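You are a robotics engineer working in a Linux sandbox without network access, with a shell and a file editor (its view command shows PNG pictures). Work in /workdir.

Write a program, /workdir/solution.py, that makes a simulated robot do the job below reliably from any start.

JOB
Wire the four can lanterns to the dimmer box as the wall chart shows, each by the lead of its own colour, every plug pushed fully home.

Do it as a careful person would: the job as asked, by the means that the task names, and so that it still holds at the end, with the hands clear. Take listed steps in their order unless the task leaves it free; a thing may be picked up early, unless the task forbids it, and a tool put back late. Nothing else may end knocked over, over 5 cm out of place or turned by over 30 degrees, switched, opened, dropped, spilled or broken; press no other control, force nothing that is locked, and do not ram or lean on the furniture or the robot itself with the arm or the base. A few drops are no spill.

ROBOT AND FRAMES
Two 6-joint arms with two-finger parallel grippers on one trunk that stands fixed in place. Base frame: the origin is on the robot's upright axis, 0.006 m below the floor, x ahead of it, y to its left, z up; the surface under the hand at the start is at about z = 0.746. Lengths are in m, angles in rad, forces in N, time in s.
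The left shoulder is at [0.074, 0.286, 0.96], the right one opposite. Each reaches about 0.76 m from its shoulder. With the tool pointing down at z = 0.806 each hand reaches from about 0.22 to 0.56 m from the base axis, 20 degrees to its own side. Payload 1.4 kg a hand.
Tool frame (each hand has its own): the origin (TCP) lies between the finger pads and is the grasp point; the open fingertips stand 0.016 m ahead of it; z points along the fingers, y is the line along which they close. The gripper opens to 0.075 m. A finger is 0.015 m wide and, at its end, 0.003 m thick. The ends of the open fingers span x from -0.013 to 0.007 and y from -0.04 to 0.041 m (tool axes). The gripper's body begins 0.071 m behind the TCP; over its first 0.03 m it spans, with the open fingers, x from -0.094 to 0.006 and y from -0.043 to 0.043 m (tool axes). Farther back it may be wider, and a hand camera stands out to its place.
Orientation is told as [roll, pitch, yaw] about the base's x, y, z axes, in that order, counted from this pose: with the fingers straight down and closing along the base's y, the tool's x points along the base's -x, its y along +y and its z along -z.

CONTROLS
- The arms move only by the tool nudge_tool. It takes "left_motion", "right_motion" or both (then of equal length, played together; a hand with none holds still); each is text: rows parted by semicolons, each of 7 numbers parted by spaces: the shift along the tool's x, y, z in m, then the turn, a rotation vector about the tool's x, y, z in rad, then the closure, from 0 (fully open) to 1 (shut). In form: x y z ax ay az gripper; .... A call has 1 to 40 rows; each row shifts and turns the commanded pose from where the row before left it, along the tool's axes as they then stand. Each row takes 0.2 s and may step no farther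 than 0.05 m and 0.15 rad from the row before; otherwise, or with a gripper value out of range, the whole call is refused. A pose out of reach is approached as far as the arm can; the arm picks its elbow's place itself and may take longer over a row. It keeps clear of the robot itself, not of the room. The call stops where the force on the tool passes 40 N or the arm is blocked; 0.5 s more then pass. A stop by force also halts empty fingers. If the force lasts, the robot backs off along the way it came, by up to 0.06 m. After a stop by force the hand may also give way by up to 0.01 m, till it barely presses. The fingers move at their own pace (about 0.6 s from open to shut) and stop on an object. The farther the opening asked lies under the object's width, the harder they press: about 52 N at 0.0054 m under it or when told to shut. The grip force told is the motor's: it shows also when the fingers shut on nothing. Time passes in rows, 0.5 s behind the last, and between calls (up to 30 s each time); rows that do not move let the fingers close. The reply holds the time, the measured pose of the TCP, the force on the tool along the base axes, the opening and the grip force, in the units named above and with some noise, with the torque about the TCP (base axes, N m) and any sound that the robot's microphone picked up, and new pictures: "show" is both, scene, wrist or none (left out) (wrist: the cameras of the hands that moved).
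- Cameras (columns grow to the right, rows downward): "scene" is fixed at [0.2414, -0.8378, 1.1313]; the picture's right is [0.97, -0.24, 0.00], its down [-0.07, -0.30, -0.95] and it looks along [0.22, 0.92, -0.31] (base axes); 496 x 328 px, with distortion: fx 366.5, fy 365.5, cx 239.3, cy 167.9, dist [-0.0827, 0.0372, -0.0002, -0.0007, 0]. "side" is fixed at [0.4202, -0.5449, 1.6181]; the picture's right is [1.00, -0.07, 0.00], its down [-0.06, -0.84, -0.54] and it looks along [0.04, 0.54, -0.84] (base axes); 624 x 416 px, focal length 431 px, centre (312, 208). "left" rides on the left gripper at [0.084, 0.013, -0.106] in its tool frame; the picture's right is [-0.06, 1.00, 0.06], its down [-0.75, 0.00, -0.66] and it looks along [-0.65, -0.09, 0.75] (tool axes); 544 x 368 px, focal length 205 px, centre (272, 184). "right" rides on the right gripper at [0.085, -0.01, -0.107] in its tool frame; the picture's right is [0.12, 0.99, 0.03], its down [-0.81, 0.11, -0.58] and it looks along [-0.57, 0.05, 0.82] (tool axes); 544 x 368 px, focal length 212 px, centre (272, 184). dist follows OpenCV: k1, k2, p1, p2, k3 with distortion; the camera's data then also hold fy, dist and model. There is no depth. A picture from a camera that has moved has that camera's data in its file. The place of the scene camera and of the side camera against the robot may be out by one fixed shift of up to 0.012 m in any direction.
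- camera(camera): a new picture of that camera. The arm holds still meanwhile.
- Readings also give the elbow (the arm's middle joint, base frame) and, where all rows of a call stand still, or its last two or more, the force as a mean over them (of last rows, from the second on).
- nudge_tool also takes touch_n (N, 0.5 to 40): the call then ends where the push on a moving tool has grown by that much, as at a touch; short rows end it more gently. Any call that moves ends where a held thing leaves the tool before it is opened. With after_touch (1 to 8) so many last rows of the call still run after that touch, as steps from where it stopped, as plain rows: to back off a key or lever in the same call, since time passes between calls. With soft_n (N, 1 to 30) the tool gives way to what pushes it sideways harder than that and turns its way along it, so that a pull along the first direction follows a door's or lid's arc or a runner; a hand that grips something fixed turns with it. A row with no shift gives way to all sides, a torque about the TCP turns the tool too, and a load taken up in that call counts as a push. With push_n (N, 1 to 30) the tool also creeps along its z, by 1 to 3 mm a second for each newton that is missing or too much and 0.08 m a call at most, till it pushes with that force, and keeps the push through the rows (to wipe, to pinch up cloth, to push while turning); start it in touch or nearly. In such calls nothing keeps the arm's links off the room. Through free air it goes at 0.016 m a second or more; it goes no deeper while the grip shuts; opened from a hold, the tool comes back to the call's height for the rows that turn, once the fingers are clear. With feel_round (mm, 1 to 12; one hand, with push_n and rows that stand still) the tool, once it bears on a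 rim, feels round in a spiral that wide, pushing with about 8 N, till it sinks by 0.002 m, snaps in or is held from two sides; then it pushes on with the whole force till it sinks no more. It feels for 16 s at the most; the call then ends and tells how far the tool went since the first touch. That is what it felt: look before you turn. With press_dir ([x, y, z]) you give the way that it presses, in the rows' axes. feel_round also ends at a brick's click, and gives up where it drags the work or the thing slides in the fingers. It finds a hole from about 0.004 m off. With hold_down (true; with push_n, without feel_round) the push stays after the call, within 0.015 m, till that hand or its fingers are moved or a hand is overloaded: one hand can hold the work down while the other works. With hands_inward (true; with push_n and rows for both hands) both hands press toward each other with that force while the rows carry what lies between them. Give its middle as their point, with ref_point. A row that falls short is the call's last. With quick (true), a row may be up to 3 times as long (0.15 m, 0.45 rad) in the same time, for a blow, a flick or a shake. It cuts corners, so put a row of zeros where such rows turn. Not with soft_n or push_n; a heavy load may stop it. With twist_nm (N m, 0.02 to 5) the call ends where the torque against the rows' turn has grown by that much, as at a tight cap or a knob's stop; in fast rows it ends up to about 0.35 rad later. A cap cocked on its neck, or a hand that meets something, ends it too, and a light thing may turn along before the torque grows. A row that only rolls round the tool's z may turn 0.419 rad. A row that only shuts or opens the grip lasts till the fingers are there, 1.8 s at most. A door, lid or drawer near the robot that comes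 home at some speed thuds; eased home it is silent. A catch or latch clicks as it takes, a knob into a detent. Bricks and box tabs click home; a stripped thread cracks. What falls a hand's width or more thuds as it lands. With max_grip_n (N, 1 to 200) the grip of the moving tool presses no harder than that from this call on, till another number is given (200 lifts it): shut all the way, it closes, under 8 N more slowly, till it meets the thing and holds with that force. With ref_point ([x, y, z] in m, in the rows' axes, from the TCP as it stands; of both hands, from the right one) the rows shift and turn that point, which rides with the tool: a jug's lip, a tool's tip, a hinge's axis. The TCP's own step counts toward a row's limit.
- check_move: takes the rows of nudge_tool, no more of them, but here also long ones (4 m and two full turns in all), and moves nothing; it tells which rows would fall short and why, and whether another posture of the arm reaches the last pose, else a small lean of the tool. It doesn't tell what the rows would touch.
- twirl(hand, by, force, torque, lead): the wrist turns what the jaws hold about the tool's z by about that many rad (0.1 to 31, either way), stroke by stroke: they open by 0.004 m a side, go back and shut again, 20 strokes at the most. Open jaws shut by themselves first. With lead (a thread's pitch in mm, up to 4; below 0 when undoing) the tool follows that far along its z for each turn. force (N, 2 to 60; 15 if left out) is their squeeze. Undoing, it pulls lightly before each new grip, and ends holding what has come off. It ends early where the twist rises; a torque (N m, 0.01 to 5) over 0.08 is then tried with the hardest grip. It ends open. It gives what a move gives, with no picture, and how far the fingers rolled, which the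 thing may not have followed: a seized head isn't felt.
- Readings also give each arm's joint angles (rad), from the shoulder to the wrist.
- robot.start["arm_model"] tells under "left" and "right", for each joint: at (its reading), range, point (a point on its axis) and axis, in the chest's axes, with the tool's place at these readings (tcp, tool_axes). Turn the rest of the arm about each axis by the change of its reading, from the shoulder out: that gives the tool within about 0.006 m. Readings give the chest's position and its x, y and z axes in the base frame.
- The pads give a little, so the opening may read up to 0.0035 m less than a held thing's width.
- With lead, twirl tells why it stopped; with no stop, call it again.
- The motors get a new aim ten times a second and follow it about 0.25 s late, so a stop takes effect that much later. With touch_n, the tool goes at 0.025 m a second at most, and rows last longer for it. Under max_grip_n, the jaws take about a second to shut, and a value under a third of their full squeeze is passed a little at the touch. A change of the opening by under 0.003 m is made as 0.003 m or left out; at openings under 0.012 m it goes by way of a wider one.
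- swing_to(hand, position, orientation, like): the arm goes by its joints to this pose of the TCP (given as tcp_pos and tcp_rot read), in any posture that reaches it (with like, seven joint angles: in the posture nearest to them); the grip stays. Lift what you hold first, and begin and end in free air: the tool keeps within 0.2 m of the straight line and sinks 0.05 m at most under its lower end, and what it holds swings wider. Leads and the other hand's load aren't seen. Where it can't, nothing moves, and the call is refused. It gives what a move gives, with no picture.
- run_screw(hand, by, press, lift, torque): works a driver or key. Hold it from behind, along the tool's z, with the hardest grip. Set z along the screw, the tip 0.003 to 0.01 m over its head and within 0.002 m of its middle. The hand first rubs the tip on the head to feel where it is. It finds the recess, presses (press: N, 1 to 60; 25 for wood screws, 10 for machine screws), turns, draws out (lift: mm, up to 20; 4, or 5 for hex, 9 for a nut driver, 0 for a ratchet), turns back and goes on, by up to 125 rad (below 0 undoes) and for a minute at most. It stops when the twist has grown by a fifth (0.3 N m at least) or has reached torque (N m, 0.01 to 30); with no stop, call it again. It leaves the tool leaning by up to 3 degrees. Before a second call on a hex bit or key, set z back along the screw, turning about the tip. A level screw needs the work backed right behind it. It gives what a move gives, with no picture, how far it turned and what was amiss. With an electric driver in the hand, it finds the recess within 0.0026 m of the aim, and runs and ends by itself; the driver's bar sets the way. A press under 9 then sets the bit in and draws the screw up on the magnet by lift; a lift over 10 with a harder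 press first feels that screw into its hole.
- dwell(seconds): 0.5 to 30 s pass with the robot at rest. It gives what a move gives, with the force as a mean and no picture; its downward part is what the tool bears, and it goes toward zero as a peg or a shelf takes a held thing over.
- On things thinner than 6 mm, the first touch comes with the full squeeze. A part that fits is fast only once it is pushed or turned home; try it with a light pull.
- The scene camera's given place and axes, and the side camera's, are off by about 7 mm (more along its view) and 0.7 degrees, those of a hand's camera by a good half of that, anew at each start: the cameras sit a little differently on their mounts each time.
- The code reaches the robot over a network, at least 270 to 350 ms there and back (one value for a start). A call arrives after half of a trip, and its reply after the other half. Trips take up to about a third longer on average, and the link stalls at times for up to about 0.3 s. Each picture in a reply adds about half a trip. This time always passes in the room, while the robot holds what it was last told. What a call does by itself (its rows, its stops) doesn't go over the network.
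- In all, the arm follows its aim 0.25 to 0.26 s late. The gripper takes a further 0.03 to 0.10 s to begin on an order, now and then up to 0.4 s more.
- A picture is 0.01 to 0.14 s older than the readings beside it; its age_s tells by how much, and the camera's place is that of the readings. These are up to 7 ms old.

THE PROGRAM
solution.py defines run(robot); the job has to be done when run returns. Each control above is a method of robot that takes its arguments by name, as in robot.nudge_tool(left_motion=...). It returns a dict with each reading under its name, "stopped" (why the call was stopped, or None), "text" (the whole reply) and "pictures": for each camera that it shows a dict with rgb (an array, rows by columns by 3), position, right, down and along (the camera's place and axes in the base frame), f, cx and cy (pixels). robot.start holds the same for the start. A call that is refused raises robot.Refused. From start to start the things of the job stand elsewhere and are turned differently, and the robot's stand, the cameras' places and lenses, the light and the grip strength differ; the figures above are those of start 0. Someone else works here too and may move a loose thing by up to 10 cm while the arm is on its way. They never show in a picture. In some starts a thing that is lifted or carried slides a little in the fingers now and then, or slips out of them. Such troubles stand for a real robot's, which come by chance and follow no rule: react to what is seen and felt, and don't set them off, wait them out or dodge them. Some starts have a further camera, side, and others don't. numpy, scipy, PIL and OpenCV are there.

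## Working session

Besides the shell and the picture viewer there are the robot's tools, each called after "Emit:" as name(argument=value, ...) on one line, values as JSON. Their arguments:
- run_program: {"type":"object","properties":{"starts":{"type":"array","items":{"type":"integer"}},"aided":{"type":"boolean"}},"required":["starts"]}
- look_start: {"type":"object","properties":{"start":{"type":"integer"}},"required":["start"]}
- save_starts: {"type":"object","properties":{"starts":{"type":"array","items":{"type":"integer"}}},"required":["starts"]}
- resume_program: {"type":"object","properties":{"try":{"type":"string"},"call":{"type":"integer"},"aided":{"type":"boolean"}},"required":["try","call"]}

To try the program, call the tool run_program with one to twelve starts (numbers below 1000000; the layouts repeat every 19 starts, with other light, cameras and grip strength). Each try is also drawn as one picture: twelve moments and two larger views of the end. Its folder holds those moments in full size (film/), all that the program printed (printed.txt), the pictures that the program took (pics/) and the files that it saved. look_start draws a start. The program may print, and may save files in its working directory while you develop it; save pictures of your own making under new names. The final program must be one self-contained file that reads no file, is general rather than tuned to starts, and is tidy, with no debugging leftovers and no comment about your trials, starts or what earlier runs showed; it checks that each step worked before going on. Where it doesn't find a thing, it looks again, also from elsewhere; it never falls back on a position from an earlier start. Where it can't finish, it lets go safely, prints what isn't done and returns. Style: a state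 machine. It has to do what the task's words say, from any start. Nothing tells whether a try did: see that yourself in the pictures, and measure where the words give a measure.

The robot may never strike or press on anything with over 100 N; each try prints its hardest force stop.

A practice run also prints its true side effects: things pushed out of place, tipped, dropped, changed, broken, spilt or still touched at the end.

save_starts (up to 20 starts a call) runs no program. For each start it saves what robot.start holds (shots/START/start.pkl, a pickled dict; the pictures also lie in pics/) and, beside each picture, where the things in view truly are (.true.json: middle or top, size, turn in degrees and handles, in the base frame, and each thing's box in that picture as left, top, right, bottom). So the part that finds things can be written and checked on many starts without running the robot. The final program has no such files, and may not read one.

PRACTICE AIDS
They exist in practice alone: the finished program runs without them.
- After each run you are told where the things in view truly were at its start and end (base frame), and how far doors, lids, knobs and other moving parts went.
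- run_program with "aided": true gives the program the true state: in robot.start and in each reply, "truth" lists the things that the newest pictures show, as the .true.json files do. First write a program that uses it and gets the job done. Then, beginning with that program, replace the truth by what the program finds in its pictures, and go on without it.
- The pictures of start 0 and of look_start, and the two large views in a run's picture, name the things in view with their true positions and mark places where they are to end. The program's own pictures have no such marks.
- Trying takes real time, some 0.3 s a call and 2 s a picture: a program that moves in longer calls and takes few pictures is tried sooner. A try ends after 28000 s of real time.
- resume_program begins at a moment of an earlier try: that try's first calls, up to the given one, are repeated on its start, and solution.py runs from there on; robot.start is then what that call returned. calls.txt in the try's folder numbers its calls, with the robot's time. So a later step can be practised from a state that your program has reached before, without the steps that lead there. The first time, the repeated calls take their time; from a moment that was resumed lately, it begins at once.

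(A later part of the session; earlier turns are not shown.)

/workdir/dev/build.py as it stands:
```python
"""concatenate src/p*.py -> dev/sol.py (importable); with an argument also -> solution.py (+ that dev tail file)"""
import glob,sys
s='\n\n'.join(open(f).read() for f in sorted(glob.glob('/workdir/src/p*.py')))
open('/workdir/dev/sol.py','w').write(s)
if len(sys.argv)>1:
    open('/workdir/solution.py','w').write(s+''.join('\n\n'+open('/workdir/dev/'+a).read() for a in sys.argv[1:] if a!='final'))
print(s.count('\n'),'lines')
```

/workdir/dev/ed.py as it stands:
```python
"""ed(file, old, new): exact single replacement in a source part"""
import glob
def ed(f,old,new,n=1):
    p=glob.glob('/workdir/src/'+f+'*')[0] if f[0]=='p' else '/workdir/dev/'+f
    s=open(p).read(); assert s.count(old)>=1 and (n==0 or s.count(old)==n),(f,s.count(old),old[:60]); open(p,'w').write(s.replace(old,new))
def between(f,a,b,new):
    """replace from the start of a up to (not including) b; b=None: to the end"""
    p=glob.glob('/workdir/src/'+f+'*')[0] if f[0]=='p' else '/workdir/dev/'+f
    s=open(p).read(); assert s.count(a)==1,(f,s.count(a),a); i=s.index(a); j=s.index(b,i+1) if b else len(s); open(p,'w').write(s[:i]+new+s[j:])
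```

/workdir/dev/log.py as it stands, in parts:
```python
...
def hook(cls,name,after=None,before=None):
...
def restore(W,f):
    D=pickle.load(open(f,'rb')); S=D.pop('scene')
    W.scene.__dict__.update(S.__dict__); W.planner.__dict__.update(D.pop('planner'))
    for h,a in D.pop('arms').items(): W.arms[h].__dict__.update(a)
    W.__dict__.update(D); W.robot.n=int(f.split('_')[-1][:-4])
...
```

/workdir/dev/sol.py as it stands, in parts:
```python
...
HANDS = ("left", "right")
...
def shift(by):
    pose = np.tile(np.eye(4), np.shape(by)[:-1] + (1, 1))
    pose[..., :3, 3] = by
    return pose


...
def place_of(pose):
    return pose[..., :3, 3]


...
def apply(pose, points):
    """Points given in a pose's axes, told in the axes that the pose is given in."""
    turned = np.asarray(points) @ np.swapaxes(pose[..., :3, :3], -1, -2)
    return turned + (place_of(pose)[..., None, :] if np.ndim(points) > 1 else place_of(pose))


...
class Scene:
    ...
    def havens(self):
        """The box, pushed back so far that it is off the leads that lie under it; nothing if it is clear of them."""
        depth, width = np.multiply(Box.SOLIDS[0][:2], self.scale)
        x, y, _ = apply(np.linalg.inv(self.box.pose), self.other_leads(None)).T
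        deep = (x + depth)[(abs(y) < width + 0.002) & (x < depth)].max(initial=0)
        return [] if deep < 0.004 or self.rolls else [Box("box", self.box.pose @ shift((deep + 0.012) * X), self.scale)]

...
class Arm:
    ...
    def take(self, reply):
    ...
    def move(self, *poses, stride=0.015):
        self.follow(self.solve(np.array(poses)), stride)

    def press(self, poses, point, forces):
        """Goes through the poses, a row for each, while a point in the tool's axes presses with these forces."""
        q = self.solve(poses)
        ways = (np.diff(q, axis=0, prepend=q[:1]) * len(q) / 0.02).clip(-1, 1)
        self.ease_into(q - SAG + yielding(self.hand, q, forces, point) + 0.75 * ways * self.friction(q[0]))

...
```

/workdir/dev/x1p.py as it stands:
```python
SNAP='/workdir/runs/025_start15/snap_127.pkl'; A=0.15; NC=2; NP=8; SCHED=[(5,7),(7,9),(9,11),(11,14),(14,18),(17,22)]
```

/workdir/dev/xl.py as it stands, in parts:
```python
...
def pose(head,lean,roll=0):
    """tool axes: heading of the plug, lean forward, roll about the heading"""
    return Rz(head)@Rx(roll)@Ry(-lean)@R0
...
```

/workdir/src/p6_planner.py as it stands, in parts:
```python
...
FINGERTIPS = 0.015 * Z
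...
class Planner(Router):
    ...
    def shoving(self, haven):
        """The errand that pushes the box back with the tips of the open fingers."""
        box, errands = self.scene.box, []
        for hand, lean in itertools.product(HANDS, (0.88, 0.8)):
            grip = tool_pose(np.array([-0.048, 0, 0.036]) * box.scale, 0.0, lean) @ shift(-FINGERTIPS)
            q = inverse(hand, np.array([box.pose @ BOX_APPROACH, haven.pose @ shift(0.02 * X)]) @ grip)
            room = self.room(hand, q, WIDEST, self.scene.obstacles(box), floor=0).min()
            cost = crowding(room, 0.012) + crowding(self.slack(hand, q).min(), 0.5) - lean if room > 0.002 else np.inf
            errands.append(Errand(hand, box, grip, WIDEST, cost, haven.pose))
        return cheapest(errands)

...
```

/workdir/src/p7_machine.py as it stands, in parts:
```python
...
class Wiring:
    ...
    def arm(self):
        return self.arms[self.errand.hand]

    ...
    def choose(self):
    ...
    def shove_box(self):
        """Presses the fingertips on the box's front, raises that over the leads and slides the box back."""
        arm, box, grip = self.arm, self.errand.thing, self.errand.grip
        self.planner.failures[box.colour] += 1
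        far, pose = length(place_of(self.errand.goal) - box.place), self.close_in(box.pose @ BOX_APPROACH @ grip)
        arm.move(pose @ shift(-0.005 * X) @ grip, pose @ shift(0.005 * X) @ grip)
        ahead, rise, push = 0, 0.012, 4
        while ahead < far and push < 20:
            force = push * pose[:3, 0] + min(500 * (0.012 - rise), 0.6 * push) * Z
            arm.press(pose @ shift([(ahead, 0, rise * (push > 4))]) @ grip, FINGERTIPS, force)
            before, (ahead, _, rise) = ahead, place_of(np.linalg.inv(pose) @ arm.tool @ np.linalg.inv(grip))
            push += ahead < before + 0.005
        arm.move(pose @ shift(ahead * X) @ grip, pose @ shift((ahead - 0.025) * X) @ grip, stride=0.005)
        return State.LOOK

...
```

```bash
cd /workdir/dev && python3 - <<'E'
from ed import *
between('p7','        arm.move(pose @ shift(-0.005 * X) @ grip, pose @ shift(0.005 * X) @ grip)','        arm.move(pose @ shift(ahead * X) @ grip','''        arm.move(pose @ shift(-0.005 * X) @ grip, pose @ shift(0.008 * X) @ grip)
        push, before = 3, 0
        while True:
            ahead, _, rise = place_of(np.linalg.inv(pose) @ arm.tool @ np.linalg.inv(grip))
            push, before = push + (ahead < before + 0.005), ahead
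            if ahead > far or push > 20:
                break
            force = push * pose[:3, 0] + min(500 * (0.012 - rise), 0.6 * push) * Z
            arm.press(pose @ shift([(ahead, 0, rise)]) @ grip, FINGERTIPS, force)
''')
E
cd .. && cat > dev/x5.py <<'E'
def body(W):
    restore(W,SNAP)
    for a in W.arms.values(): a.take(W.robot.start)
    W.choose(); arm=W.arm; pose=W.errand.thing.pose
    def say(k):
        r=W.robot.camera(camera=arm.hand); b=[t for t in r['truth'] if 'box' in t['name']]
        print(k,'tip',apply(np.linalg.inv(pose)@arm.tool,FINGERTIPS)*1000,'F',arm.force@pose[:3,:3],[(t['centre'],t['yaw'],t['tilt']) for t in b])
    hook(Arm,'press',after=lambda a,r,b,p,q,f:say(f@pose[:3,:3]))
    hook(Arm,'move',after=lambda a,r,b,*p,**k:say('move'))
    W.shove_box()
    r=W.robot.camera(camera='scene'); print([t['centre'] for t in r['truth'] if 'yellow lead' in t['name']])
E
echo "SNAP='/workdir/runs/038_start208/snap_122.pkl'" > dev/x1p.py; python3 dev/build.py log.py x5.py x1p.py
```

```text
2136 lines
```

Emit:
resume_program(try="038_start208", call=122, aided=true)

```text
start 208: the program ran to its end; ended at 376 s after 32 calls; force stops 0; side effects: none; picture: runs/040_start208/film.png
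truly, at the start (base frame, m): green lead middle [0.297, -0.048, 0.734]; green plug middle [0.327, 0.172, 0.737], turned -35.0 degrees; green plug middle [0.247, -0.247, 0.737], turned 163.0 degrees; red lead middle [0.312, -0.172, 0.734]; red plug middle [0.397, -0.015, 0.737], turned 154.0 degrees; red plug middle [0.304, -0.391, 0.737], turned -28.0 degrees; blue lead middle [0.401, -0.072, 0.734]; blue plug middle [0.377, 0.119, 0.737], turned -120.0 degrees; blue plug middle [0.396, -0.279, 0.737], turned -26.0 degrees; yellow lead middle [0.48, -0.096, 0.734]; yellow plug middle [0.539, 0.118, 0.737], turned -119.0 degrees; yellow plug middle [0.42, -0.313, 0.737], turned -52.0 degrees; blue can lantern middle [0.542, -0.277, 0.812], turned -74.0 degrees; dimmer box middle [0.51, -0.106, 0.77], turned -100.0 degrees; yellow can lantern middle [0.569, 0.04, 0.812], turned -98.0 degrees; green can lantern middle [0.637, -0.151, 0.812], turned -23.0 degrees
truly, at the end (base frame, m): green lead middle [0.297, -0.048, 0.734]; green plug middle [0.327, 0.172, 0.737], turned -35.0 degrees; green plug middle [0.247, -0.247, 0.737], turned 163.0 degrees; red lead middle [0.312, -0.172, 0.734]; red plug middle [0.397, -0.015, 0.737], turned 154.0 degrees; red plug middle [0.304, -0.391, 0.737], turned -28.0 degrees; blue lead middle [0.401, -0.072, 0.734]; blue plug middle [0.377, 0.119, 0.737], turned -120.0 degrees; blue plug middle [0.396, -0.279, 0.737], turned -26.0 degrees; yellow lead middle [0.508, -0.101, 0.734]; yellow plug middle [0.539, 0.12, 0.737], turned 106.0 degrees; yellow plug middle [0.425, -0.305, 0.737], turned -71.0 degrees; dimmer box middle [0.548, -0.113, 0.77], turned -99.0 degrees; yellow can lantern middle [0.569, 0.04, 0.812], turned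 -98.0 degrees; blue can lantern middle [0.542, -0.277, 0.812], turned -74.0 degrees; red can lantern middle [0.451, 0.166, 0.812], turned -88.0 degrees
seated 0 errands 3 setbacks 0
```

```bash
cd /workdir && cat runs/040*/out.txt | cut -c1-200; echo "SNAP='/workdir/runs/038_start191/snap_84.pkl'" > dev/x1p.py; python3 dev/build.py log.py x5.py x1p.py
```

```text
[122] t0 r0 choose
 => 122 left dimmer box [ 508 -111] -11 -> ([545.0, -119.0], -11) cost -0.88 lean 0.88 hd -0 roll 0.0 open 0.075
[122] t0 r0 shove_box
move tip [-48.3  -3.8  27.7] F [-7.3  3.7  1.8] [([0.51, -0.106, 0.77], -100.0, 2)]
[ 3.9 -0.   2.5] tip [-46.8  -3.8  28.1] F [ 0.1 -3.9 -1.3] [([0.51, -0.106, 0.77], -100.0, 2)]
[ 4.9 -0.   3.1] tip [-46.4  -3.9  28.4] F [-3.7 -1.8 -0.3] [([0.51, -0.106, 0.77], -100.0, 2)]
[ 5.9 -0.   3.7] tip [-46.   -3.7  28.8] F [-4.7 -2.2 -1.7] [([0.51, -0.106, 0.77], -100.0, 2)]
[ 6.9 -0.   4.4] tip [-45.3  -3.6  29.1] F [-6.6 -1.2 -1.7] [([0.51, -0.106, 0.77], -100.0, 2)]
[ 7.8 -0.   5. ] tip [-35.2  -8.5  42.4] F [-6.7  0.1 -1.1] [([0.52, -0.108, 0.77], -100.0, 2)]
[7.9 0.  2.5] tip [-34.7  -6.6  44.9] F [-11.5   1.1  -2.3] [([0.52, -0.108, 0.77], -100.0, 2)]
[8.9 0.  1.7] tip [-34.7  -3.6  44.1] F [-11.4   0.7  -1.7] [([0.52, -0.108, 0.77], -100.0, 2)]
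[9.9 0.  2.3] tip [-34.2  -3.7  45. ] F [-13.1   1.6  -1.4] [([0.52, -0.108, 0.77], -100.0, 2)]
[10.9  0.   1.9] tip [-17.8  -1.8  57.6] F [-7.9 -0.5 -1.7] [([0.537, -0.111, 0.77], -99.0, 2)]
[11.2  0.  -5. ] tip [-16.7   8.4  53.3] F [-11.9   3.4   0.5] [([0.539, -0.112, 0.77], -99.0, 2)]
[12.1  0.  -1.6] tip [-15.7   7.8  54.7] F [-13.6   3.1   1.8] [([0.539, -0.112, 0.77], -99.0, 2)]
[13.1  0.  -2.3] tip [-6.6  7.  61.1] F [-11.5   4.2   0.2] [([0.548, -0.113, 0.77], -99.0, 2)]
move tip [-30.4  -4.4  36.6] F [ 5.5 -3.8 -1.3] [([0.548, -0.113, 0.77], -99.0, 1)]
[[0.508, -0.101, 0.734]]
2136 lines
```

Emit:
resume_program(try="038_start191", call=84, aided=true)

```text
start 191: the program ran to its end; ended at 252 s after 22 calls; force stops 0; side effects: none; picture: runs/041_start191/film.png
truly, at the start (base frame, m): green lead middle [0.257, 0.048, 0.751]; green plug middle [0.324, 0.247, 0.754], turned -136.0 degrees; green plug middle [0.299, -0.153, 0.754], turned -46.0 degrees; red lead middle [0.48, 0.104, 0.753]; red plug middle [0.431, 0.297, 0.754], turned -90.0 degrees; red plug middle [0.478, -0.11, 0.755], turned -100.0 degrees; blue lead middle [0.466, 0.157, 0.753]; blue plug middle [0.47, 0.371, 0.754], turned 11.0 degrees; blue plug middle [0.38, -0.045, 0.754], turned 160.0 degrees; yellow lead middle [0.449, -0.016, 0.752]; yellow plug middle [0.491, 0.209, 0.755], turned -109.0 degrees; yellow plug middle [0.428, -0.244, 0.754], turned 13.0 degrees; yellow can lantern middle [0.55, 0.232, 0.831], turned -75.0 degrees; dimmer box middle [0.551, 0.04, 0.787], turned -108.0 degrees; blue can lantern middle [0.611, -0.256, 0.831], turned -126.0 degrees; green can lantern middle [0.638, -0.092, 0.831], turned -95.0 degrees
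truly, at the end (base frame, m): green lead middle [0.257, 0.048, 0.751]; green plug middle [0.324, 0.247, 0.754], turned -136.0 degrees; green plug middle [0.299, -0.153, 0.754], turned -46.0 degrees; red lead middle [0.48, 0.103, 0.753]; red plug middle [0.431, 0.297, 0.754], turned -90.0 degrees; red plug middle [0.479, -0.11, 0.755], turned -101.0 degrees; blue lead middle [0.466, 0.157, 0.753]; blue plug middle [0.47, 0.371, 0.754], turned 12.0 degrees; blue plug middle [0.38, -0.045, 0.754], turned 158.0 degrees; yellow lead middle [0.449, -0.016, 0.752]; yellow plug middle [0.491, 0.209, 0.755], turned -109.0 degrees; yellow plug middle [0.428, -0.244, 0.754], turned -17.0 degrees; dimmer box middle [0.577, 0.032, 0.787], turned -109.0 degrees; yellow can lantern middle [0.55, 0.232, 0.831], turned -75.0 degrees; green can lantern middle [0.638, -0.092, 0.831], turned -95.0 degrees; red can lantern middle [0.661, 0.335, 0.831], turned -68.0 degrees
seated 0 errands 2 setbacks 0
```

```bash
cd /workdir && cat runs/041*/out.txt | cut -c1-200
```

```text
[84] t0 r0 choose
 => 84 left dimmer box [545  38] -19 -> ([564.0, 31.0], -19) cost -0.88 lean 0.88 hd -0 roll 0.0 open 0.075
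[84] t0 r0 shove_box
move tip [-50.9  -1.5  21.7] F [-7.2  0.3  2. ] [([0.551, 0.04, 0.787], -108.0, 1)]
[ 4.  -0.   2.4] tip [-49.5  -0.8  23.3] F [-2.1 -0.7 -0.6] [([0.551, 0.04, 0.787], -108.0, 1)]
[ 5.  -0.   3.1] tip [-48.9   0.9  23.9] F [-4.3  0.1 -1.6] [([0.551, 0.04, 0.787], -108.0, 1)]
[ 6.  -0.1  3.7] tip [-48.5   1.2  24.4] F [-7.3  0.4 -1.9] [([0.551, 0.04, 0.787], -108.0, 1)]
[ 7.  -0.1  4.3] tip [-47.9   2.2  24.8] F [-7.5 -0.6 -2.5] [([0.551, 0.04, 0.787], -108.0, 1)]
[ 7.9 -0.1  4.9] tip [-47.5   2.3  25.2] F [-9.3 -0.1 -2.9] [([0.551, 0.04, 0.787], -108.0, 1)]
[ 8.9 -0.1  5.5] tip [-36.9  -0.5  38.3] F [-9.6  0.9 -2.9] [([0.567, 0.035, 0.787], -108.0, 0)]
[ 9.  -0.1  3.5] tip [-21.5  -4.4  54.3] F [-8.2  0.4 -3.6] [([0.577, 0.032, 0.787], -109.0, 0)]
move tip [-42.8  -2.5  35.9] F [ 5.1 -0.9 -2.2] [([0.577, 0.032, 0.787], -109.0, 0)]
[[0.449, -0.016, 0.752]]
```

```bash
cd /workdir/dev && python3 - <<'E'
from ed import *
ed('p6','np.array([-0.048, 0, 0.036]) * box.scale','np.array([-0.048, 0, 0.064]) * box.scale')
between('p7','        arm.move(pose @ shift(-0.005 * X) @ grip, pose @ shift(0.008 * X) @ grip)','        arm.move(pose @ shift(ahead * X) @ grip','''        arm.move(pose @ shift((-0.012, 0, -0.01)) @ grip, pose @ grip)
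        push, before = 2, 0
        while True:
            ahead, _, rise = place_of(np.linalg.inv(pose) @ arm.tool @ np.linalg.inv(grip))
            push, before = push + (ahead < before + 0.005), ahead
            if ahead > far or push > 20:
                break
            upward = min(2 + 300 * (np.clip(ahead, 0, 0.012) - rise), 0.5 * push)
            arm.press(pose @ shift([(ahead, 0, rise)]) @ grip, FINGERTIPS, push * pose[:3, 0] + upward * Z)
''')
E
cd ..; python3 dev/build.py log.py x5.py x1p.py
```

```text
2136 lines
```

Emit:
resume_program(try="038_start191", call=84, aided=true)

```text
start 191: the program ran to its end; ended at 258 s after 26 calls; force stops 0; side effects: dimmer is still touched; picture: runs/042_start191/film.png
truly, at the start (base frame, m): green lead middle [0.257, 0.048, 0.751]; green plug middle [0.324, 0.247, 0.754], turned -136.0 degrees; green plug middle [0.299, -0.153, 0.754], turned -46.0 degrees; red lead middle [0.48, 0.104, 0.753]; red plug middle [0.431, 0.297, 0.754], turned -90.0 degrees; red plug middle [0.478, -0.11, 0.755], turned -100.0 degrees; blue lead middle [0.466, 0.157, 0.753]; blue plug middle [0.47, 0.371, 0.754], turned 11.0 degrees; blue plug middle [0.38, -0.045, 0.754], turned 160.0 degrees; yellow lead middle [0.449, -0.016, 0.752]; yellow plug middle [0.491, 0.209, 0.755], turned -109.0 degrees; yellow plug middle [0.428, -0.244, 0.754], turned 13.0 degrees; yellow can lantern middle [0.55, 0.232, 0.831], turned -75.0 degrees; dimmer box middle [0.551, 0.04, 0.787], turned -108.0 degrees; blue can lantern middle [0.611, -0.256, 0.831], turned -126.0 degrees; green can lantern middle [0.638, -0.092, 0.831], turned -95.0 degrees
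truly, at the end (base frame, m): green lead middle [0.257, 0.048, 0.751]; green plug middle [0.324, 0.247, 0.754], turned -136.0 degrees; green plug middle [0.299, -0.153, 0.754], turned -46.0 degrees; red lead middle [0.48, 0.103, 0.753]; red plug middle [0.431, 0.297, 0.754], turned -90.0 degrees; red plug middle [0.478, -0.11, 0.755], turned -100.0 degrees; blue lead middle [0.466, 0.157, 0.753]; blue plug middle [0.47, 0.371, 0.754], turned 11.0 degrees; blue plug middle [0.38, -0.045, 0.754], turned 160.0 degrees; yellow lead middle [0.449, -0.016, 0.752]; yellow plug middle [0.491, 0.209, 0.755], turned -109.0 degrees; yellow plug middle [0.428, -0.244, 0.754], turned -7.0 degrees; dimmer box middle [0.563, 0.037, 0.787], turned -109.0 degrees; yellow can lantern middle [0.55, 0.232, 0.831], turned -75.0 degrees; green can lantern middle [0.638, -0.092, 0.831], turned -95.0 degrees; blue can lantern middle [0.611, -0.256, 0.831], turned -126.0 degrees
seated 0 errands 2 setbacks 0
```

```bash
cd /workdir && cat runs/042*/out.txt | cut -c1-200; echo "SNAP='/workdir/runs/038_start208/snap_122.pkl'" > dev/x1p.py; python3 dev/build.py log.py x5.py x1p.py
```

```text
[84] t0 r0 choose
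 => 84 left dimmer box [545  38] -19 -> ([564.0, 31.0], -19) cost -0.88 lean 0.88 hd -0 roll 0.0 open 0.075
[84] t0 r0 shove_box
move tip [-51.   -3.3  57. ] F [-5.6  0.1  1.3] [([0.551, 0.04, 0.787], -108.0, 1)]
[ 3.  -0.   1.5] tip [-49.6  -2.7  58.7] F [-0.2 -1.1 -0.6] [([0.551, 0.04, 0.787], -108.0, 1)]
[ 4. -0.  2.] tip [-49.2  -1.2  59.2] F [-2.1 -0.2 -1.7] [([0.551, 0.04, 0.787], -108.0, 1)]
[ 5.  -0.   2.5] tip [-48.7  -1.   59.6] F [-5.2 -0.5 -1.6] [([0.551, 0.04, 0.787], -108.0, 1)]
[ 6.  -0.   3.1] tip [-48.4  -0.6  60.1] F [-5.9 -0.4 -2.6] [([0.551, 0.04, 0.787], -108.0, 1)]
[ 7.  -0.   3.1] tip [-48.   -0.   60.4] F [-6.5 -0.1 -3.1] [([0.551, 0.04, 0.787], -108.0, 1)]
[ 8. -0.  3.] tip [-47.8  -0.   60.7] F [-7.8 -0.2 -1.5] [([0.551, 0.04, 0.787], -108.0, 1)]
[ 9.  -0.   2.9] tip [-47.5  -0.   61.1] F [-7.9 -0.1 -2.8] [([0.552, 0.04, 0.787], -108.0, 1)]
[10.  -0.   2.8] tip [-40.3  -1.7  67.7] F [-8.2  0.1 -2.7] [([0.559, 0.038, 0.788], -109.0, 2)]
[10.  -0.   2.9] tip [-11.1  -5.1  99.9] F [-3.3 -0.6 -2.7] [([0.572, 0.033, 0.796], -109.0, 16)]
move tip [-31.1  -5.4  78.8] F [-3.9 -0.9  7.1] [([0.563, 0.037, 0.787], -109.0, 0)]
[[0.449, -0.016, 0.752]]
2136 lines
```

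Emit:
resume_program(try="038_start208", call=122, aided=true)

```text
start 208: the program ran to its end; ended at 366 s after 22 calls; force stops 0; side effects: dimmer is still touched; picture: runs/043_start208/film.png
truly, at the start (base frame, m): green lead middle [0.297, -0.048, 0.734]; green plug middle [0.327, 0.172, 0.737], turned -35.0 degrees; green plug middle [0.247, -0.247, 0.737], turned 163.0 degrees; red lead middle [0.312, -0.172, 0.734]; red plug middle [0.397, -0.015, 0.737], turned 154.0 degrees; red plug middle [0.304, -0.391, 0.737], turned -28.0 degrees; blue lead middle [0.401, -0.072, 0.734]; blue plug middle [0.377, 0.119, 0.737], turned -120.0 degrees; blue plug middle [0.396, -0.279, 0.737], turned -26.0 degrees; yellow lead middle [0.48, -0.096, 0.734]; yellow plug middle [0.539, 0.118, 0.737], turned -119.0 degrees; yellow plug middle [0.42, -0.313, 0.737], turned -52.0 degrees; blue can lantern middle [0.542, -0.277, 0.812], turned -74.0 degrees; dimmer box middle [0.51, -0.106, 0.77], turned -100.0 degrees; yellow can lantern middle [0.569, 0.04, 0.812], turned -98.0 degrees; green can lantern middle [0.637, -0.151, 0.812], turned -23.0 degrees
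truly, at the end (base frame, m): green lead middle [0.297, -0.048, 0.734]; green plug middle [0.327, 0.172, 0.737], turned -35.0 degrees; green plug middle [0.247, -0.247, 0.737], turned 163.0 degrees; red lead middle [0.312, -0.172, 0.734]; red plug middle [0.397, -0.015, 0.737], turned 154.0 degrees; red plug middle [0.304, -0.391, 0.737], turned -28.0 degrees; blue lead middle [0.401, -0.072, 0.734]; blue plug middle [0.377, 0.119, 0.737], turned -120.0 degrees; blue plug middle [0.396, -0.279, 0.737], turned -26.0 degrees; yellow lead middle [0.48, -0.096, 0.734]; yellow plug middle [0.419, -0.313, 0.737], turned -54.0 degrees; dimmer box middle [0.517, -0.106, 0.77], turned -104.0 degrees; yellow can lantern middle [0.569, 0.04, 0.812], turned -98.0 degrees; blue can lantern middle [0.542, -0.277, 0.812], turned -74.0 degrees; green can lantern middle [0.479, -0.375, 0.812], turned -119.0 degrees; red can lantern middle [0.451, 0.166, 0.812], turned -88.0 degrees
seated 0 errands 3 setbacks 0
```

```bash
cd /workdir && cat runs/043*/out.txt | cut -c1-200
```

```text
[122] t0 r0 choose
 => 122 left dimmer box [ 508 -111] -11 -> ([545.0, -119.0], -11) cost -0.88 lean 0.88 hd -0 roll 0.0 open 0.075
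[122] t0 r0 shove_box
move tip [-48.5  -4.7  60.8] F [-6.   3.8  1.3] [([0.51, -0.106, 0.77], -100.0, 2)]
[ 2.9 -0.   1.6] tip [-47.3  -4.1  62.4] F [-4.5  2.3 -0.8] [([0.51, -0.106, 0.77], -100.0, 2)]
[ 3.9 -0.   2.1] tip [-46.5  -4.   63.3] F [-6.9  3.9 -1.2] [([0.51, -0.106, 0.77], -100.0, 2)]
[ 4.9 -0.   2.5] tip [-46.3  -3.7  63.8] F [-5.6 -0.4 -1.7] [([0.51, -0.106, 0.77], -100.0, 2)]
[ 5.9 -0.   2.5] tip [-45.7  -3.9  64.1] F [-8.4  1.4 -1.8] [([0.51, -0.106, 0.77], -100.0, 2)]
[ 6.9 -0.   2.6] tip [-42.8  -5.9  68.5] F [-8.3  1.4 -1.8] [([0.512, -0.106, 0.771], -100.0, 4)]
[ 7.9 -0.   2.2] tip [-31.9  -9.3  80.5] F [-5.2  0.5 -2.3] [([0.518, -0.107, 0.777], -100.0, 13)]
[ 8.  -0.   0.2] tip [-14.5  -7.2  99. ] F [-8.   2.4 -1.1] [([0.525, -0.108, 0.778], -101.0, 16)]
move tip [-23.5  -9.7  84.2] F [ 5.  -4.3  0.8] [([0.517, -0.106, 0.77], -104.0, 2)]
[[0.48, -0.096, 0.734]]
```

```bash
cd /workdir && ls runs/042*/pics/*.png | tail -14; ls runs/042*/film; python3 - <<'E'
import glob,cv2,numpy as np
F=sorted(glob.glob('/workdir/runs/042*/pics/*left.png'))[-4:]
ims=[cv2.resize(cv2.imread(f)[20:240,130:420][::-1,::-1],None,fx=2.5,fy=2.5,interpolation=cv2.INTER_CUBIC) for f in F]
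cv2.imwrite('/workdir/view/a.png',np.vstack([np.hstack(ims[:2]),np.hstack(ims[2:])]))
E
```

```text
runs/042_start191/pics/114_left.png
runs/042_start191/pics/117_left.png
runs/042_start191/pics/119_left.png
runs/042_start191/pics/121_left.png
runs/042_start191/pics/123_left.png
runs/042_start191/pics/125_left.png
runs/042_start191/pics/127_left.png
runs/042_start191/pics/129_left.png
runs/042_start191/pics/132_left.png
runs/042_start191/pics/134_left.png
runs/042_start191/pics/136_left.png
runs/042_start191/pics/139_left.png
runs/042_start191/pics/140_scene.png
00_219s.png
01_219s.png
02_231s.png
03_231s.png
04_243s.png
05_243s.png
06_256s.png
07_256s.png
08_257s.png
09_257s.png
10_258s.png
11_258s.png
```

View /workdir/view/a.png

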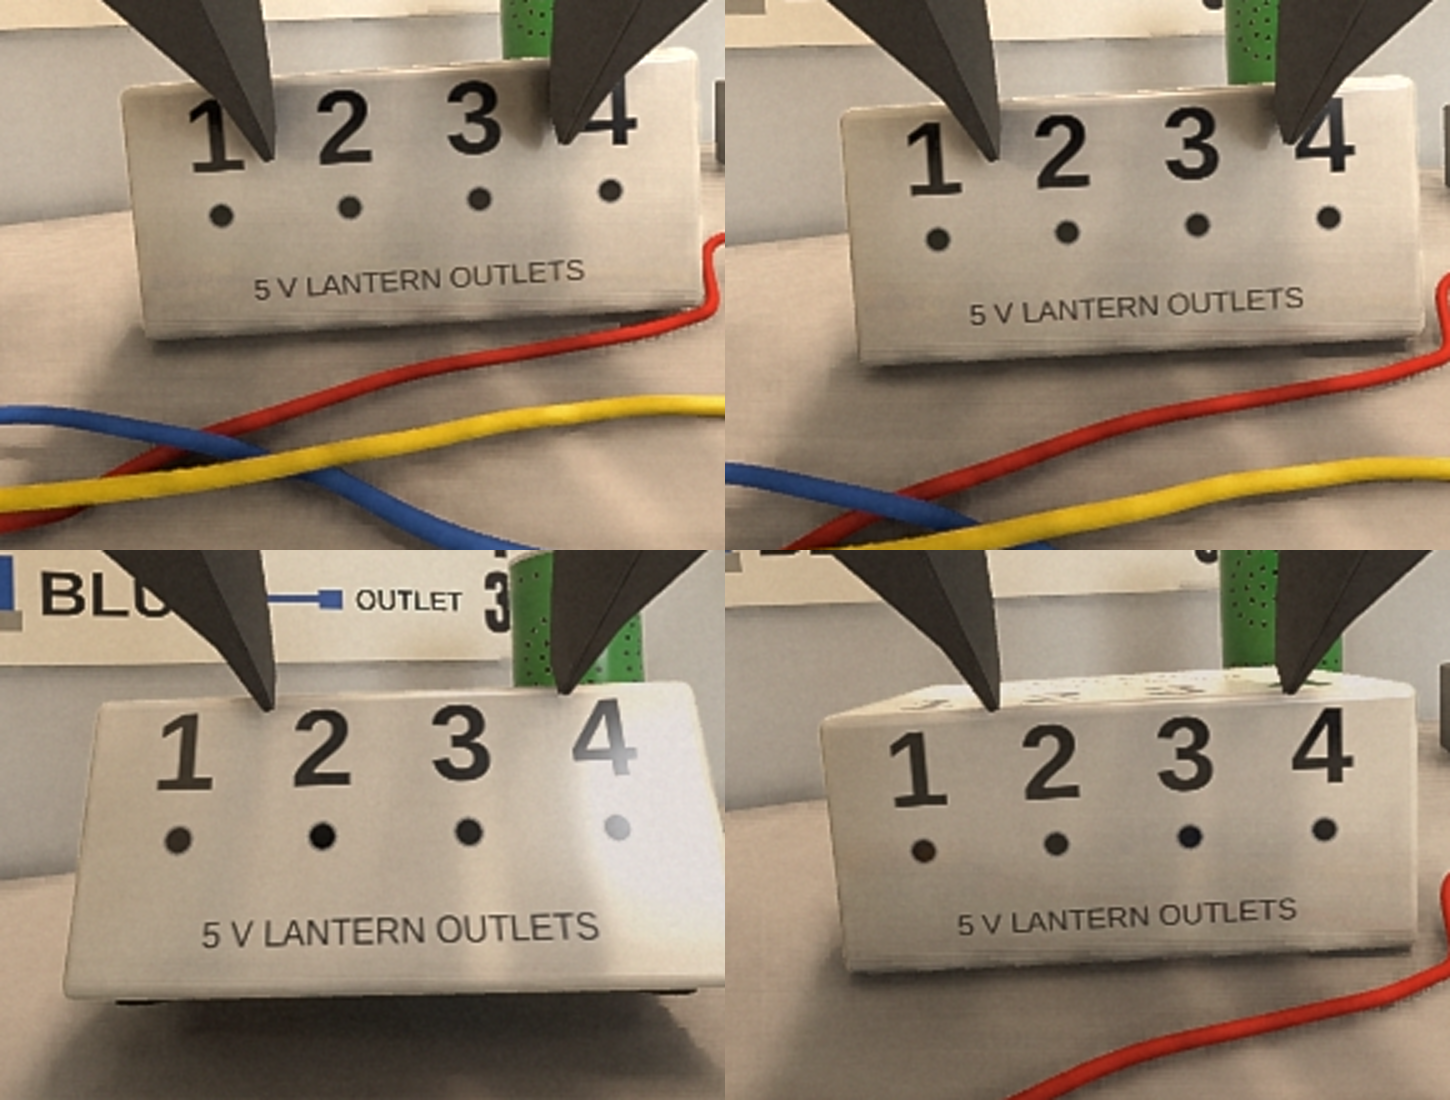

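```bash
cd /workdir/dev && python3 - <<'E'
from ed import *
ed('p4','(deep + 0.012) * X','(deep + 0.032) * X')
ed('p4','"""The box, pushed back so far that it is off the leads that lie under it; nothing if it is clear of them."""','"""Where the box\'s top must go for its feet to be off the leads under it; nothing if it is clear of them."""')
ed('p7','''        arm.move(pose @ shift(ahead * X) @ grip, pose @ shift((ahead - 0.025) * X) @ grip, stride=0.005)
''','''        arm.move(*pose @ shift([(ahead - back, 0, rise - 0.022) for back in (0.028, 0.05)]) @ grip, stride=0.005)
''')
ed('p7','push > 20','push > 16')
ed('p7','"""Presses the fingertips on the box\'s front, raises that over the leads and slides the box back."""','"""Pushes high on the box\'s front, so that its front feet rise over the leads as it slides back."""')
ed('p6','haven.pose @ shift(0.02 * X)]','haven.pose @ shift((0.01, 0, 0.035))]')
E
cd ..; python3 dev/build.py log.py x5.py x1p.py; cat dev/t_plan.py
```

```text
2136 lines
import os; os.environ['OMP_NUM_THREADS']='1'; os.environ['OPENBLAS_NUM_THREADS']='1'
from draw import *
import time,sys,traceback
sk=lambda s:s.colour[0]+'LB'[s.on_box]
def one(k):
    S=scene(k); S.chart=CH; P=Planner(S); o=f'{k:2d} '; T=[]; ims=[]
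    try:
      for n in range(16):
        if not S.pending: break
        t=time.time(); e=P.next_errand(); T.append(time.time()-t)
        if not e: o+=' STUCK '+' '.join(map(sk,S.pending)); break
        th=e.thing
        if isinstance(th,(Lantern,Box)):
            o+=f'[{th.colour[:3]} {e.hand[0]} {length(place_of(e.goal)-th.place)*100:.0f}cm {np.degrees(wrap(heading_of(e.goal)-th.heading)):.0f}] '
            ims.append(draw(S,extra=[(apply(e.goal,th.footprint()),COL[th.colour])]))
            th.pose=e.goal
        elif e.socket:
            o+=f'{sk(e.socket)}{e.hand[0]}{e.cost:.1f}'+'s'*int(abs(rotation_of(e.skew)[2])>.01)+'t'*int(abs(rotation_of(e.skew)[0])>.01)+' '
            for ot in S.plugs:
                if ot is not th and ot.colour==th.colour:
                    a=S.plug_in(e.socket).end; d=ot.place-a
                    if length(d)>.38: ot.pose=level((*(a+unit(d)*.38)[:2],ot.place[2]),np.arctan2(d[1],d[0]))
                    S.leads[th.colour]=np.linspace(th.end,ot.end,100); S.leads[th.colour][-9:]=apply(ot.pose,np.outer(np.linspace(-.055,-.023,9),X))
            S.rolls[e.socket]=e.roll; S.seated.append(e.socket); S.leads[th.colour]=S.drape(th,S.plug_in(e.socket).pose); S.plugs.remove(th)
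        else:
            if isinstance(th,Piece):
                pl=min((p for p in S.plugs if p.colour==th.colour),key=lambda p:length(p.end-th.end)); g=e.goal@shift(length(pl.place-th.place)*X)
                o+=f'<drag {th.colour[0]}{e.hand[0]}{e.cost:.1f}> '
            else: pl,g=th,e.goal; o+=f'({th.colour[0]}{e.hand[0]}{e.cost:.1f} {length(place_of(g)-th.place)*100:.0f}cm) '
            ims.append(draw(S,extra=[(np.linspace(th.place,place_of(e.goal),20),(0,0,0)),(apply(g,np.outer(np.linspace(-.02,.02,20),X)),(255,0,255))]))
            S.leads[pl.colour]=S.drape(pl,g); pl.pose=g
    except Exception: o+=traceback.format_exc()
    return o+f' t {max(T):.0f}/{sum(T):.0f}',ims,k
from multiprocessing import Pool
I=[];N=[]
for o,ims,k in Pool(2).imap(one,[int(a) for a in sys.argv[1:]] or range(19)): print(o,flush=True); I+=ims; N+=[k]*len(ims)
pickle.dump((I,N),open('/tmp/ims.pkl','wb'))
if I: mont([i[20:300] for i in I[:12]],3,'../view/a.png',N[:12])
```

Emit:
resume_program(try="038_start208", call=122, aided=true)

```text
start 208: the program ran to its end; ended at 368 s after 24 calls; force stops 0; side effects: none; picture: runs/044_start208/film.png
truly, at the start (base frame, m): green lead middle [0.297, -0.048, 0.734]; green plug middle [0.327, 0.172, 0.737], turned -35.0 degrees; green plug middle [0.247, -0.247, 0.737], turned 163.0 degrees; red lead middle [0.312, -0.172, 0.734]; red plug middle [0.397, -0.015, 0.737], turned 154.0 degrees; red plug middle [0.304, -0.391, 0.737], turned -28.0 degrees; blue lead middle [0.401, -0.072, 0.734]; blue plug middle [0.377, 0.119, 0.737], turned -120.0 degrees; blue plug middle [0.396, -0.279, 0.737], turned -26.0 degrees; yellow lead middle [0.48, -0.096, 0.734]; yellow plug middle [0.539, 0.118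, 0.737], turned -119.0 degrees; yellow plug middle [0.42, -0.313, 0.737], turned -52.0 degrees; blue can lantern middle [0.542, -0.277, 0.812], turned -74.0 degrees; dimmer box middle [0.51, -0.106, 0.77], turned -100.0 degrees; yellow can lantern middle [0.569, 0.04, 0.812], turned -98.0 degrees; green can lantern middle [0.637, -0.151, 0.812], turned -23.0 degrees
truly, at the end (base frame, m): green lead middle [0.297, -0.048, 0.734]; green plug middle [0.327, 0.172, 0.737], turned -35.0 degrees; green plug middle [0.247, -0.247, 0.737], turned 163.0 degrees; red lead middle [0.312, -0.172, 0.734]; red plug middle [0.397, -0.015, 0.737], turned 154.0 degrees; red plug middle [0.304, -0.391, 0.737], turned -28.0 degrees; blue lead middle [0.401, -0.072, 0.734]; blue plug middle [0.377, 0.119, 0.737], turned -120.0 degrees; blue plug middle [0.396, -0.279, 0.737], turned -26.0 degrees; yellow lead middle [0.48, -0.096, 0.734]; yellow plug middle [0.54, 0.121, 0.737], turned -111.0 degrees; yellow plug middle [0.419, -0.314, 0.737], turned -58.0 degrees; dimmer box middle [0.518, -0.108, 0.77], turned -100.0 degrees; yellow can lantern middle [0.569, 0.04, 0.812], turned -98.0 degrees; blue can lantern middle [0.542, -0.277, 0.812], turned -74.0 degrees; red can lantern middle [0.451, 0.166, 0.812], turned -88.0 degrees
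seated 0 errands 3 setbacks 0
```

```bash
cd /workdir && cat runs/044*/out.txt | cut -c1-200
```

```text
[122] t0 r0 choose
 => 122 left dimmer box [ 508 -111] -11 -> ([564.0, -122.0], -11) cost -0.88 lean 0.88 hd -0 roll 0.0 open 0.075
[122] t0 r0 shove_box
move tip [-48.4  -4.5  61. ] F [-5.8  3.7  1.2] [([0.51, -0.106, 0.77], -100.0, 2)]
[ 2.9 -0.   1.6] tip [-47.3  -4.3  62.3] F [-2.5  0.1 -0.8] [([0.51, -0.106, 0.77], -100.0, 2)]
[ 3.9 -0.   2.1] tip [-46.6  -4.2  63.1] F [-7.2  4.  -1.2] [([0.51, -0.106, 0.77], -100.0, 2)]
[ 4.9 -0.   2.6] tip [-46.2  -3.9  63.5] F [-6.8  0.6 -1.6] [([0.51, -0.106, 0.77], -100.0, 2)]
[ 5.9 -0.   2.6] tip [-45.8  -4.1  63.6] F [-7.6  1.8 -1.8] [([0.51, -0.106, 0.77], -100.0, 2)]
[ 6.9 -0.   2.7] tip [-45.5  -3.8  63.7] F [-8.3  1.4 -2.4] [([0.51, -0.106, 0.77], -100.0, 2)]
[ 7.9 -0.   2.8] tip [-42.1  -6.2  68.4] F [-7.9  1.8 -2.8] [([0.512, -0.106, 0.771], -100.0, 4)]
[ 8.9 -0.   2.5] tip [-22.6  -8.1  88.4] F [-4.9 -1.2 -1.9] [([0.524, -0.108, 0.778], -100.0, 16)]
[ 9.1 -0.  -2.6] tip [ 11.7   7.  120.1] F [-6.7  4.8 -0. ] [([0.518, -0.108, 0.77], -100.0, 3)]
move tip [-30.3  -4.  101.1] F [ 6.5 -4.1 -0.5] [([0.518, -0.108, 0.77], -100.0, 3)]
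[[0.48, -0.096, 0.734]]
```

```bash
cd /workdir/dev && python3 - <<'E'
from ed import *
ed('p7','upward = min(2 + 300 * (np.clip(ahead, 0, 0.012) - rise), 0.5 * push)','upward = push * np.interp(rise, (0.003, 0.022), (0.3, -0.7))')
ed('p6','itertools.product(HANDS, (0.88, 0.8))','itertools.product(HANDS, (0.3, 0.5, 0.8))')
ed('p6','0.5) - lean if room','0.5) + lean if room')
E
cd ..; python3 dev/build.py log.py x5.py x1p.py
```

```text
2136 lines
```

Emit:
resume_program(try="038_start208", call=122, aided=true)

```text
start 208: the program ran to its end; ended at 369 s after 24 calls; force stops 0; side effects: none; picture: runs/045_start208/film.png
truly, at the start (base frame, m): green lead middle [0.297, -0.048, 0.734]; green plug middle [0.327, 0.172, 0.737], turned -35.0 degrees; green plug middle [0.247, -0.247, 0.737], turned 163.0 degrees; red lead middle [0.312, -0.172, 0.734]; red plug middle [0.397, -0.015, 0.737], turned 154.0 degrees; red plug middle [0.304, -0.391, 0.737], turned -28.0 degrees; blue lead middle [0.401, -0.072, 0.734]; blue plug middle [0.377, 0.119, 0.737], turned -120.0 degrees; blue plug middle [0.396, -0.279, 0.737], turned -26.0 degrees; yellow lead middle [0.48, -0.096, 0.734]; yellow plug middle [0.539, 0.118, 0.737], turned -119.0 degrees; yellow plug middle [0.42, -0.313, 0.737], turned -52.0 degrees; blue can lantern middle [0.542, -0.277, 0.812], turned -74.0 degrees; dimmer box middle [0.51, -0.106, 0.77], turned -100.0 degrees; yellow can lantern middle [0.569, 0.04, 0.812], turned -98.0 degrees; green can lantern middle [0.637, -0.151, 0.812], turned -23.0 degrees
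truly, at the end (base frame, m): green lead middle [0.297, -0.048, 0.734]; green plug middle [0.327, 0.172, 0.737], turned -35.0 degrees; green plug middle [0.247, -0.247, 0.737], turned 163.0 degrees; red lead middle [0.312, -0.172, 0.734]; red plug middle [0.397, -0.015, 0.737], turned 154.0 degrees; red plug middle [0.304, -0.391, 0.737], turned -28.0 degrees; blue lead middle [0.401, -0.072, 0.734]; blue plug middle [0.377, 0.119, 0.737], turned -120.0 degrees; blue plug middle [0.396, -0.279, 0.737], turned -26.0 degrees; yellow lead middle [0.482, -0.096, 0.734]; yellow plug middle [0.54, 0.123, 0.737], turned 176.0 degrees; yellow plug middle [0.419, -0.314, 0.737], turned -57.0 degrees; dimmer box middle [0.522, -0.108, 0.77], turned -99.0 degrees; yellow can lantern middle [0.569, 0.04, 0.812], turned -98.0 degrees; blue can lantern middle [0.542, -0.277, 0.812], turned -74.0 degrees; red can lantern middle [0.451, 0.166, 0.812], turned -88.0 degrees
seated 0 errands 3 setbacks 0
```

```bash
cd /workdir && cat runs/045*/out.txt | cut -c1-200
```

```text
[122] t0 r0 choose
 => 122 right dimmer box [ 508 -111] -11 -> ([564.0, -122.0], -11) cost 0.30 lean 0.30 hd -0 roll 0.0 open 0.075
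[122] t0 r0 shove_box
move tip [-56.5  -0.   57.7] F [-7.4 -4.5 -0.6] [([0.51, -0.106, 0.77], -100.0, 2)]
[ 3.  -0.   0.9] tip [-55.2   0.7  57.7] F [0.9 2.4 1.9] [([0.51, -0.106, 0.77], -100.0, 2)]
[ 4.  -0.   1.2] tip [-54.4   0.5  58. ] F [-4.3 -1.6 -0.7] [([0.51, -0.106, 0.77], -100.0, 2)]
[ 4.9 -0.   1.5] tip [-54.    0.5  58.3] F [-6.2 -1.3 -2. ] [([0.51, -0.106, 0.77], -100.0, 2)]
[ 5.9 -0.   1.8] tip [-53.7   0.2  58.2] F [-7.8 -3.4 -2. ] [([0.51, -0.106, 0.77], -100.0, 2)]
[ 6.9 -0.   2.1] tip [-51.8   0.5  60.4] F [-7.8 -2.6 -1.8] [([0.511, -0.106, 0.77], -100.0, 2)]
[ 7.9 -0.   2.4] tip [-47.7   0.2  63.5] F [-7.9 -1.1 -0.5] [([0.513, -0.106, 0.77], -100.0, 2)]
[ 8.9 -0.   2.7] tip [-35.4   1.4  72.9] F [-8.4 -1.3 -0.2] [([0.52, -0.107, 0.772], -101.0, 5)]
[ 9.1  0.  -1.8] tip [16.8  1.6 99.7] F [-3.4 -3.2  1.1] [([0.522, -0.108, 0.77], -99.0, 3)]
move tip [-22.7   3.6  86.9] F [ 6.4  3.  -1.1] [([0.522, -0.108, 0.77], -99.0, 3)]
[[0.482, -0.096, 0.734]]
```

```bash
cd /workdir/dev && python3 - <<'E'
from ed import *
ed('p6','itertools.product(HANDS, (0.3, 0.5, 0.8))','itertools.product(HANDS, (0.88, 0.8))')
ed('p6','0.5) + lean if room','0.5) - lean if room')
between('p7','        push, before = 2, 0','        arm.move(*pose @ shift([(ahead - back','''        touch = place_of(arm.tool)
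        for push in range(4, 16):
            arm.press(pose[None] @ grip, FINGERTIPS, push * (pose[:3, 0] + 0.3 * Z))
            if (place_of(arm.tool) - touch) @ pose[:3, 0] > 0.005:
                break
        arm.press(pose @ shift(np.linspace(0 * X, (far - 0.015) * X, 16)) @ grip, FINGERTIPS, push * pose[:3, 0])
        ahead, _, rise = place_of(np.linalg.inv(pose) @ arm.tool @ np.linalg.inv(grip))
''')
E
cd ..; sed -i 's/^    W.shove_box()/    P=Arm.press\n    def press(a,p,q,f):\n        for i in range(0,len(p),4): P(a,p[i:i+4],q,f)\n    Arm.press=press\n    W.shove_box()/' dev/x5.py; python3 dev/build.py log.py x5.py x1p.py
```

```text
2135 lines
```

Emit:
resume_program(try="038_start208", call=122, aided=true)

```text
start 208: the program ran to its end; ended at 374 s after 28 calls; force stops 0; side effects: none; picture: runs/046_start208/film.png
truly, at the start (base frame, m): green lead middle [0.297, -0.048, 0.734]; green plug middle [0.327, 0.172, 0.737], turned -35.0 degrees; green plug middle [0.247, -0.247, 0.737], turned 163.0 degrees; red lead middle [0.312, -0.172, 0.734]; red plug middle [0.397, -0.015, 0.737], turned 154.0 degrees; red plug middle [0.304, -0.391, 0.737], turned -28.0 degrees; blue lead middle [0.401, -0.072, 0.734]; blue plug middle [0.377, 0.119, 0.737], turned -120.0 degrees; blue plug middle [0.396, -0.279, 0.737], turned -26.0 degrees; yellow lead middle [0.48, -0.096, 0.734]; yellow plug middle [0.539, 0.118, 0.737], turned -119.0 degrees; yellow plug middle [0.42, -0.313, 0.737], turned -52.0 degrees; blue can lantern middle [0.542, -0.277, 0.812], turned -74.0 degrees; dimmer box middle [0.51, -0.106, 0.77], turned -100.0 degrees; yellow can lantern middle [0.569, 0.04, 0.812], turned -98.0 degrees; green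 can lantern middle [0.637, -0.151, 0.812], turned -23.0 degrees
truly, at the end (base frame, m): green lead middle [0.297, -0.048, 0.734]; green plug middle [0.327, 0.172, 0.737], turned -35.0 degrees; green plug middle [0.247, -0.247, 0.737], turned 163.0 degrees; red lead middle [0.312, -0.172, 0.734]; red plug middle [0.397, -0.015, 0.737], turned 154.0 degrees; red plug middle [0.304, -0.391, 0.737], turned -28.0 degrees; blue lead middle [0.401, -0.072, 0.734]; blue plug middle [0.377, 0.119, 0.737], turned -120.0 degrees; blue plug middle [0.396, -0.279, 0.737], turned -26.0 degrees; yellow lead middle [0.48, -0.096, 0.734]; yellow plug middle [0.54, 0.12, 0.737], turned -143.0 degrees; yellow plug middle [0.419, -0.314, 0.737], turned -76.0 degrees; dimmer box middle [0.541, -0.106, 0.77], turned -112.0 degrees; yellow can lantern middle [0.569, 0.04, 0.812], turned -98.0 degrees; blue can lantern middle [0.542, -0.277, 0.812], turned -74.0 degrees; red can lantern middle [0.451, 0.166, 0.812], turned -88.0 degrees
seated 0 errands 3 setbacks 0
```

```bash
cd /workdir && cat runs/046*/out.txt | cut -c1-200; echo "SNAP='/workdir/runs/038_start191/snap_84.pkl'" > dev/x1p.py; python3 dev/build.py log.py x5.py x1p.py
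```

```text
[122] t0 r0 choose
 => 122 left dimmer box [ 508 -111] -11 -> ([564.0, -122.0], -11) cost -0.88 lean 0.88 hd -0 roll 0.0 open 0.075
[122] t0 r0 shove_box
move tip [-48.7  -4.9  60.7] F [-5.7  3.6  1.2] [([0.51, -0.106, 0.77], -100.0, 2)]
[ 4.  -0.   1.3] tip [-46.8  -5.2  63.3] F [-6.2  2.6 -1.2] [([0.51, -0.106, 0.77], -100.0, 2)]
[ 4.9 -0.   1.6] tip [-46.5  -4.9  63.5] F [-6.8  1.8 -1.4] [([0.51, -0.106, 0.77], -100.0, 2)]
[ 5.9 -0.   1.9] tip [-46.2  -4.1  64. ] F [-7.8  1.6 -1.3] [([0.51, -0.106, 0.77], -100.0, 2)]
[ 6.9 -0.   2.2] tip [-45.9  -3.8  64.2] F [-7.   0.2 -2.6] [([0.51, -0.106, 0.77], -100.0, 2)]
[ 7.9 -0.   2.5] tip [-45.4  -3.8  64.4] F [-7.   0.6 -2.1] [([0.51, -0.106, 0.77], -100.0, 2)]
[ 8.9 -0.   2.9] tip [-35.3 -10.3  77.3] F [-5.8  0.4 -2.8] [([0.518, -0.107, 0.776], -100.0, 12)]
[ 9.  -0.   0.2] tip [-17.9  -6.5  90.4] F [-9.6  3.2  0.6] [([0.527, -0.109, 0.778], -101.0, 16)]
[ 9.  -0.   0.2] tip [-4.  -7.1 96.8] F [-11.2   4.7   2.1] [([0.537, -0.111, 0.778], -100.0, 16)]
[ 9.  -0.   0.2] tip [13.6  5.9 94.8] F [-5.1  4.6  1.5] [([0.541, -0.106, 0.77], -112.0, 2)]
[ 9.  -0.   0.2] tip [ 30.9   5.5 104.2] F [-7.1  4.8  1. ] [([0.541, -0.106, 0.77], -112.0, 2)]
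move tip [-10.9  -3.4  88.3] F [ 6.2 -4.5 -1.1] [([0.541, -0.106, 0.77], -112.0, 2)]
[[0.48, -0.096, 0.734]]
2135 lines
```

Emit:
resume_program(try="038_start191", call=84, aided=true)

```text
start 191: the program ran to its end; ended at 251 s after 18 calls; force stops 0; side effects: none; picture: runs/047_start191/film.png
truly, at the start (base frame, m): green lead middle [0.257, 0.048, 0.751]; green plug middle [0.324, 0.247, 0.754], turned -136.0 degrees; green plug middle [0.299, -0.153, 0.754], turned -46.0 degrees; red lead middle [0.48, 0.104, 0.753]; red plug middle [0.431, 0.297, 0.754], turned -90.0 degrees; red plug middle [0.478, -0.11, 0.755], turned -100.0 degrees; blue lead middle [0.466, 0.157, 0.753]; blue plug middle [0.47, 0.371, 0.754], turned 11.0 degrees; blue plug middle [0.38, -0.045, 0.754], turned 160.0 degrees; yellow lead middle [0.449, -0.016, 0.752]; yellow plug middle [0.491, 0.209, 0.755], turned -109.0 degrees; yellow plug middle [0.428, -0.244, 0.754], turned 13.0 degrees; yellow can lantern middle [0.55, 0.232, 0.831], turned -75.0 degrees; dimmer box middle [0.551, 0.04, 0.787], turned -108.0 degrees; blue can lantern middle [0.611, -0.256, 0.831], turned -126.0 degrees; green can lantern middle [0.638, -0.092, 0.831], turned -95.0 degrees
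truly, at the end (base frame, m): green lead middle [0.257, 0.048, 0.751]; green plug middle [0.324, 0.247, 0.754], turned -136.0 degrees; green plug middle [0.299, -0.153, 0.754], turned -46.0 degrees; red lead middle [0.48, 0.104, 0.753]; red plug middle [0.431, 0.297, 0.754], turned -90.0 degrees; red plug middle [0.478, -0.11, 0.755], turned -100.0 degrees; blue lead middle [0.466, 0.157, 0.753]; blue plug middle [0.47, 0.371, 0.754], turned 11.0 degrees; blue plug middle [0.38, -0.045, 0.754], turned 160.0 degrees; yellow lead middle [0.449, -0.016, 0.752]; yellow plug middle [0.491, 0.209, 0.755], turned -109.0 degrees; yellow plug middle [0.428, -0.244, 0.754], turned 13.0 degrees; green can lantern middle [0.638, -0.092, 0.831], turned -95.0 degrees; dimmer box middle [0.551, 0.04, 0.787], turned -108.0 degrees; blue can lantern middle [0.611, -0.256, 0.831], turned -126.0 degrees; yellow can lantern middle [0.55, 0.232, 0.831], turned -75.0 degrees
seated 0 errands 2 setbacks 0
```

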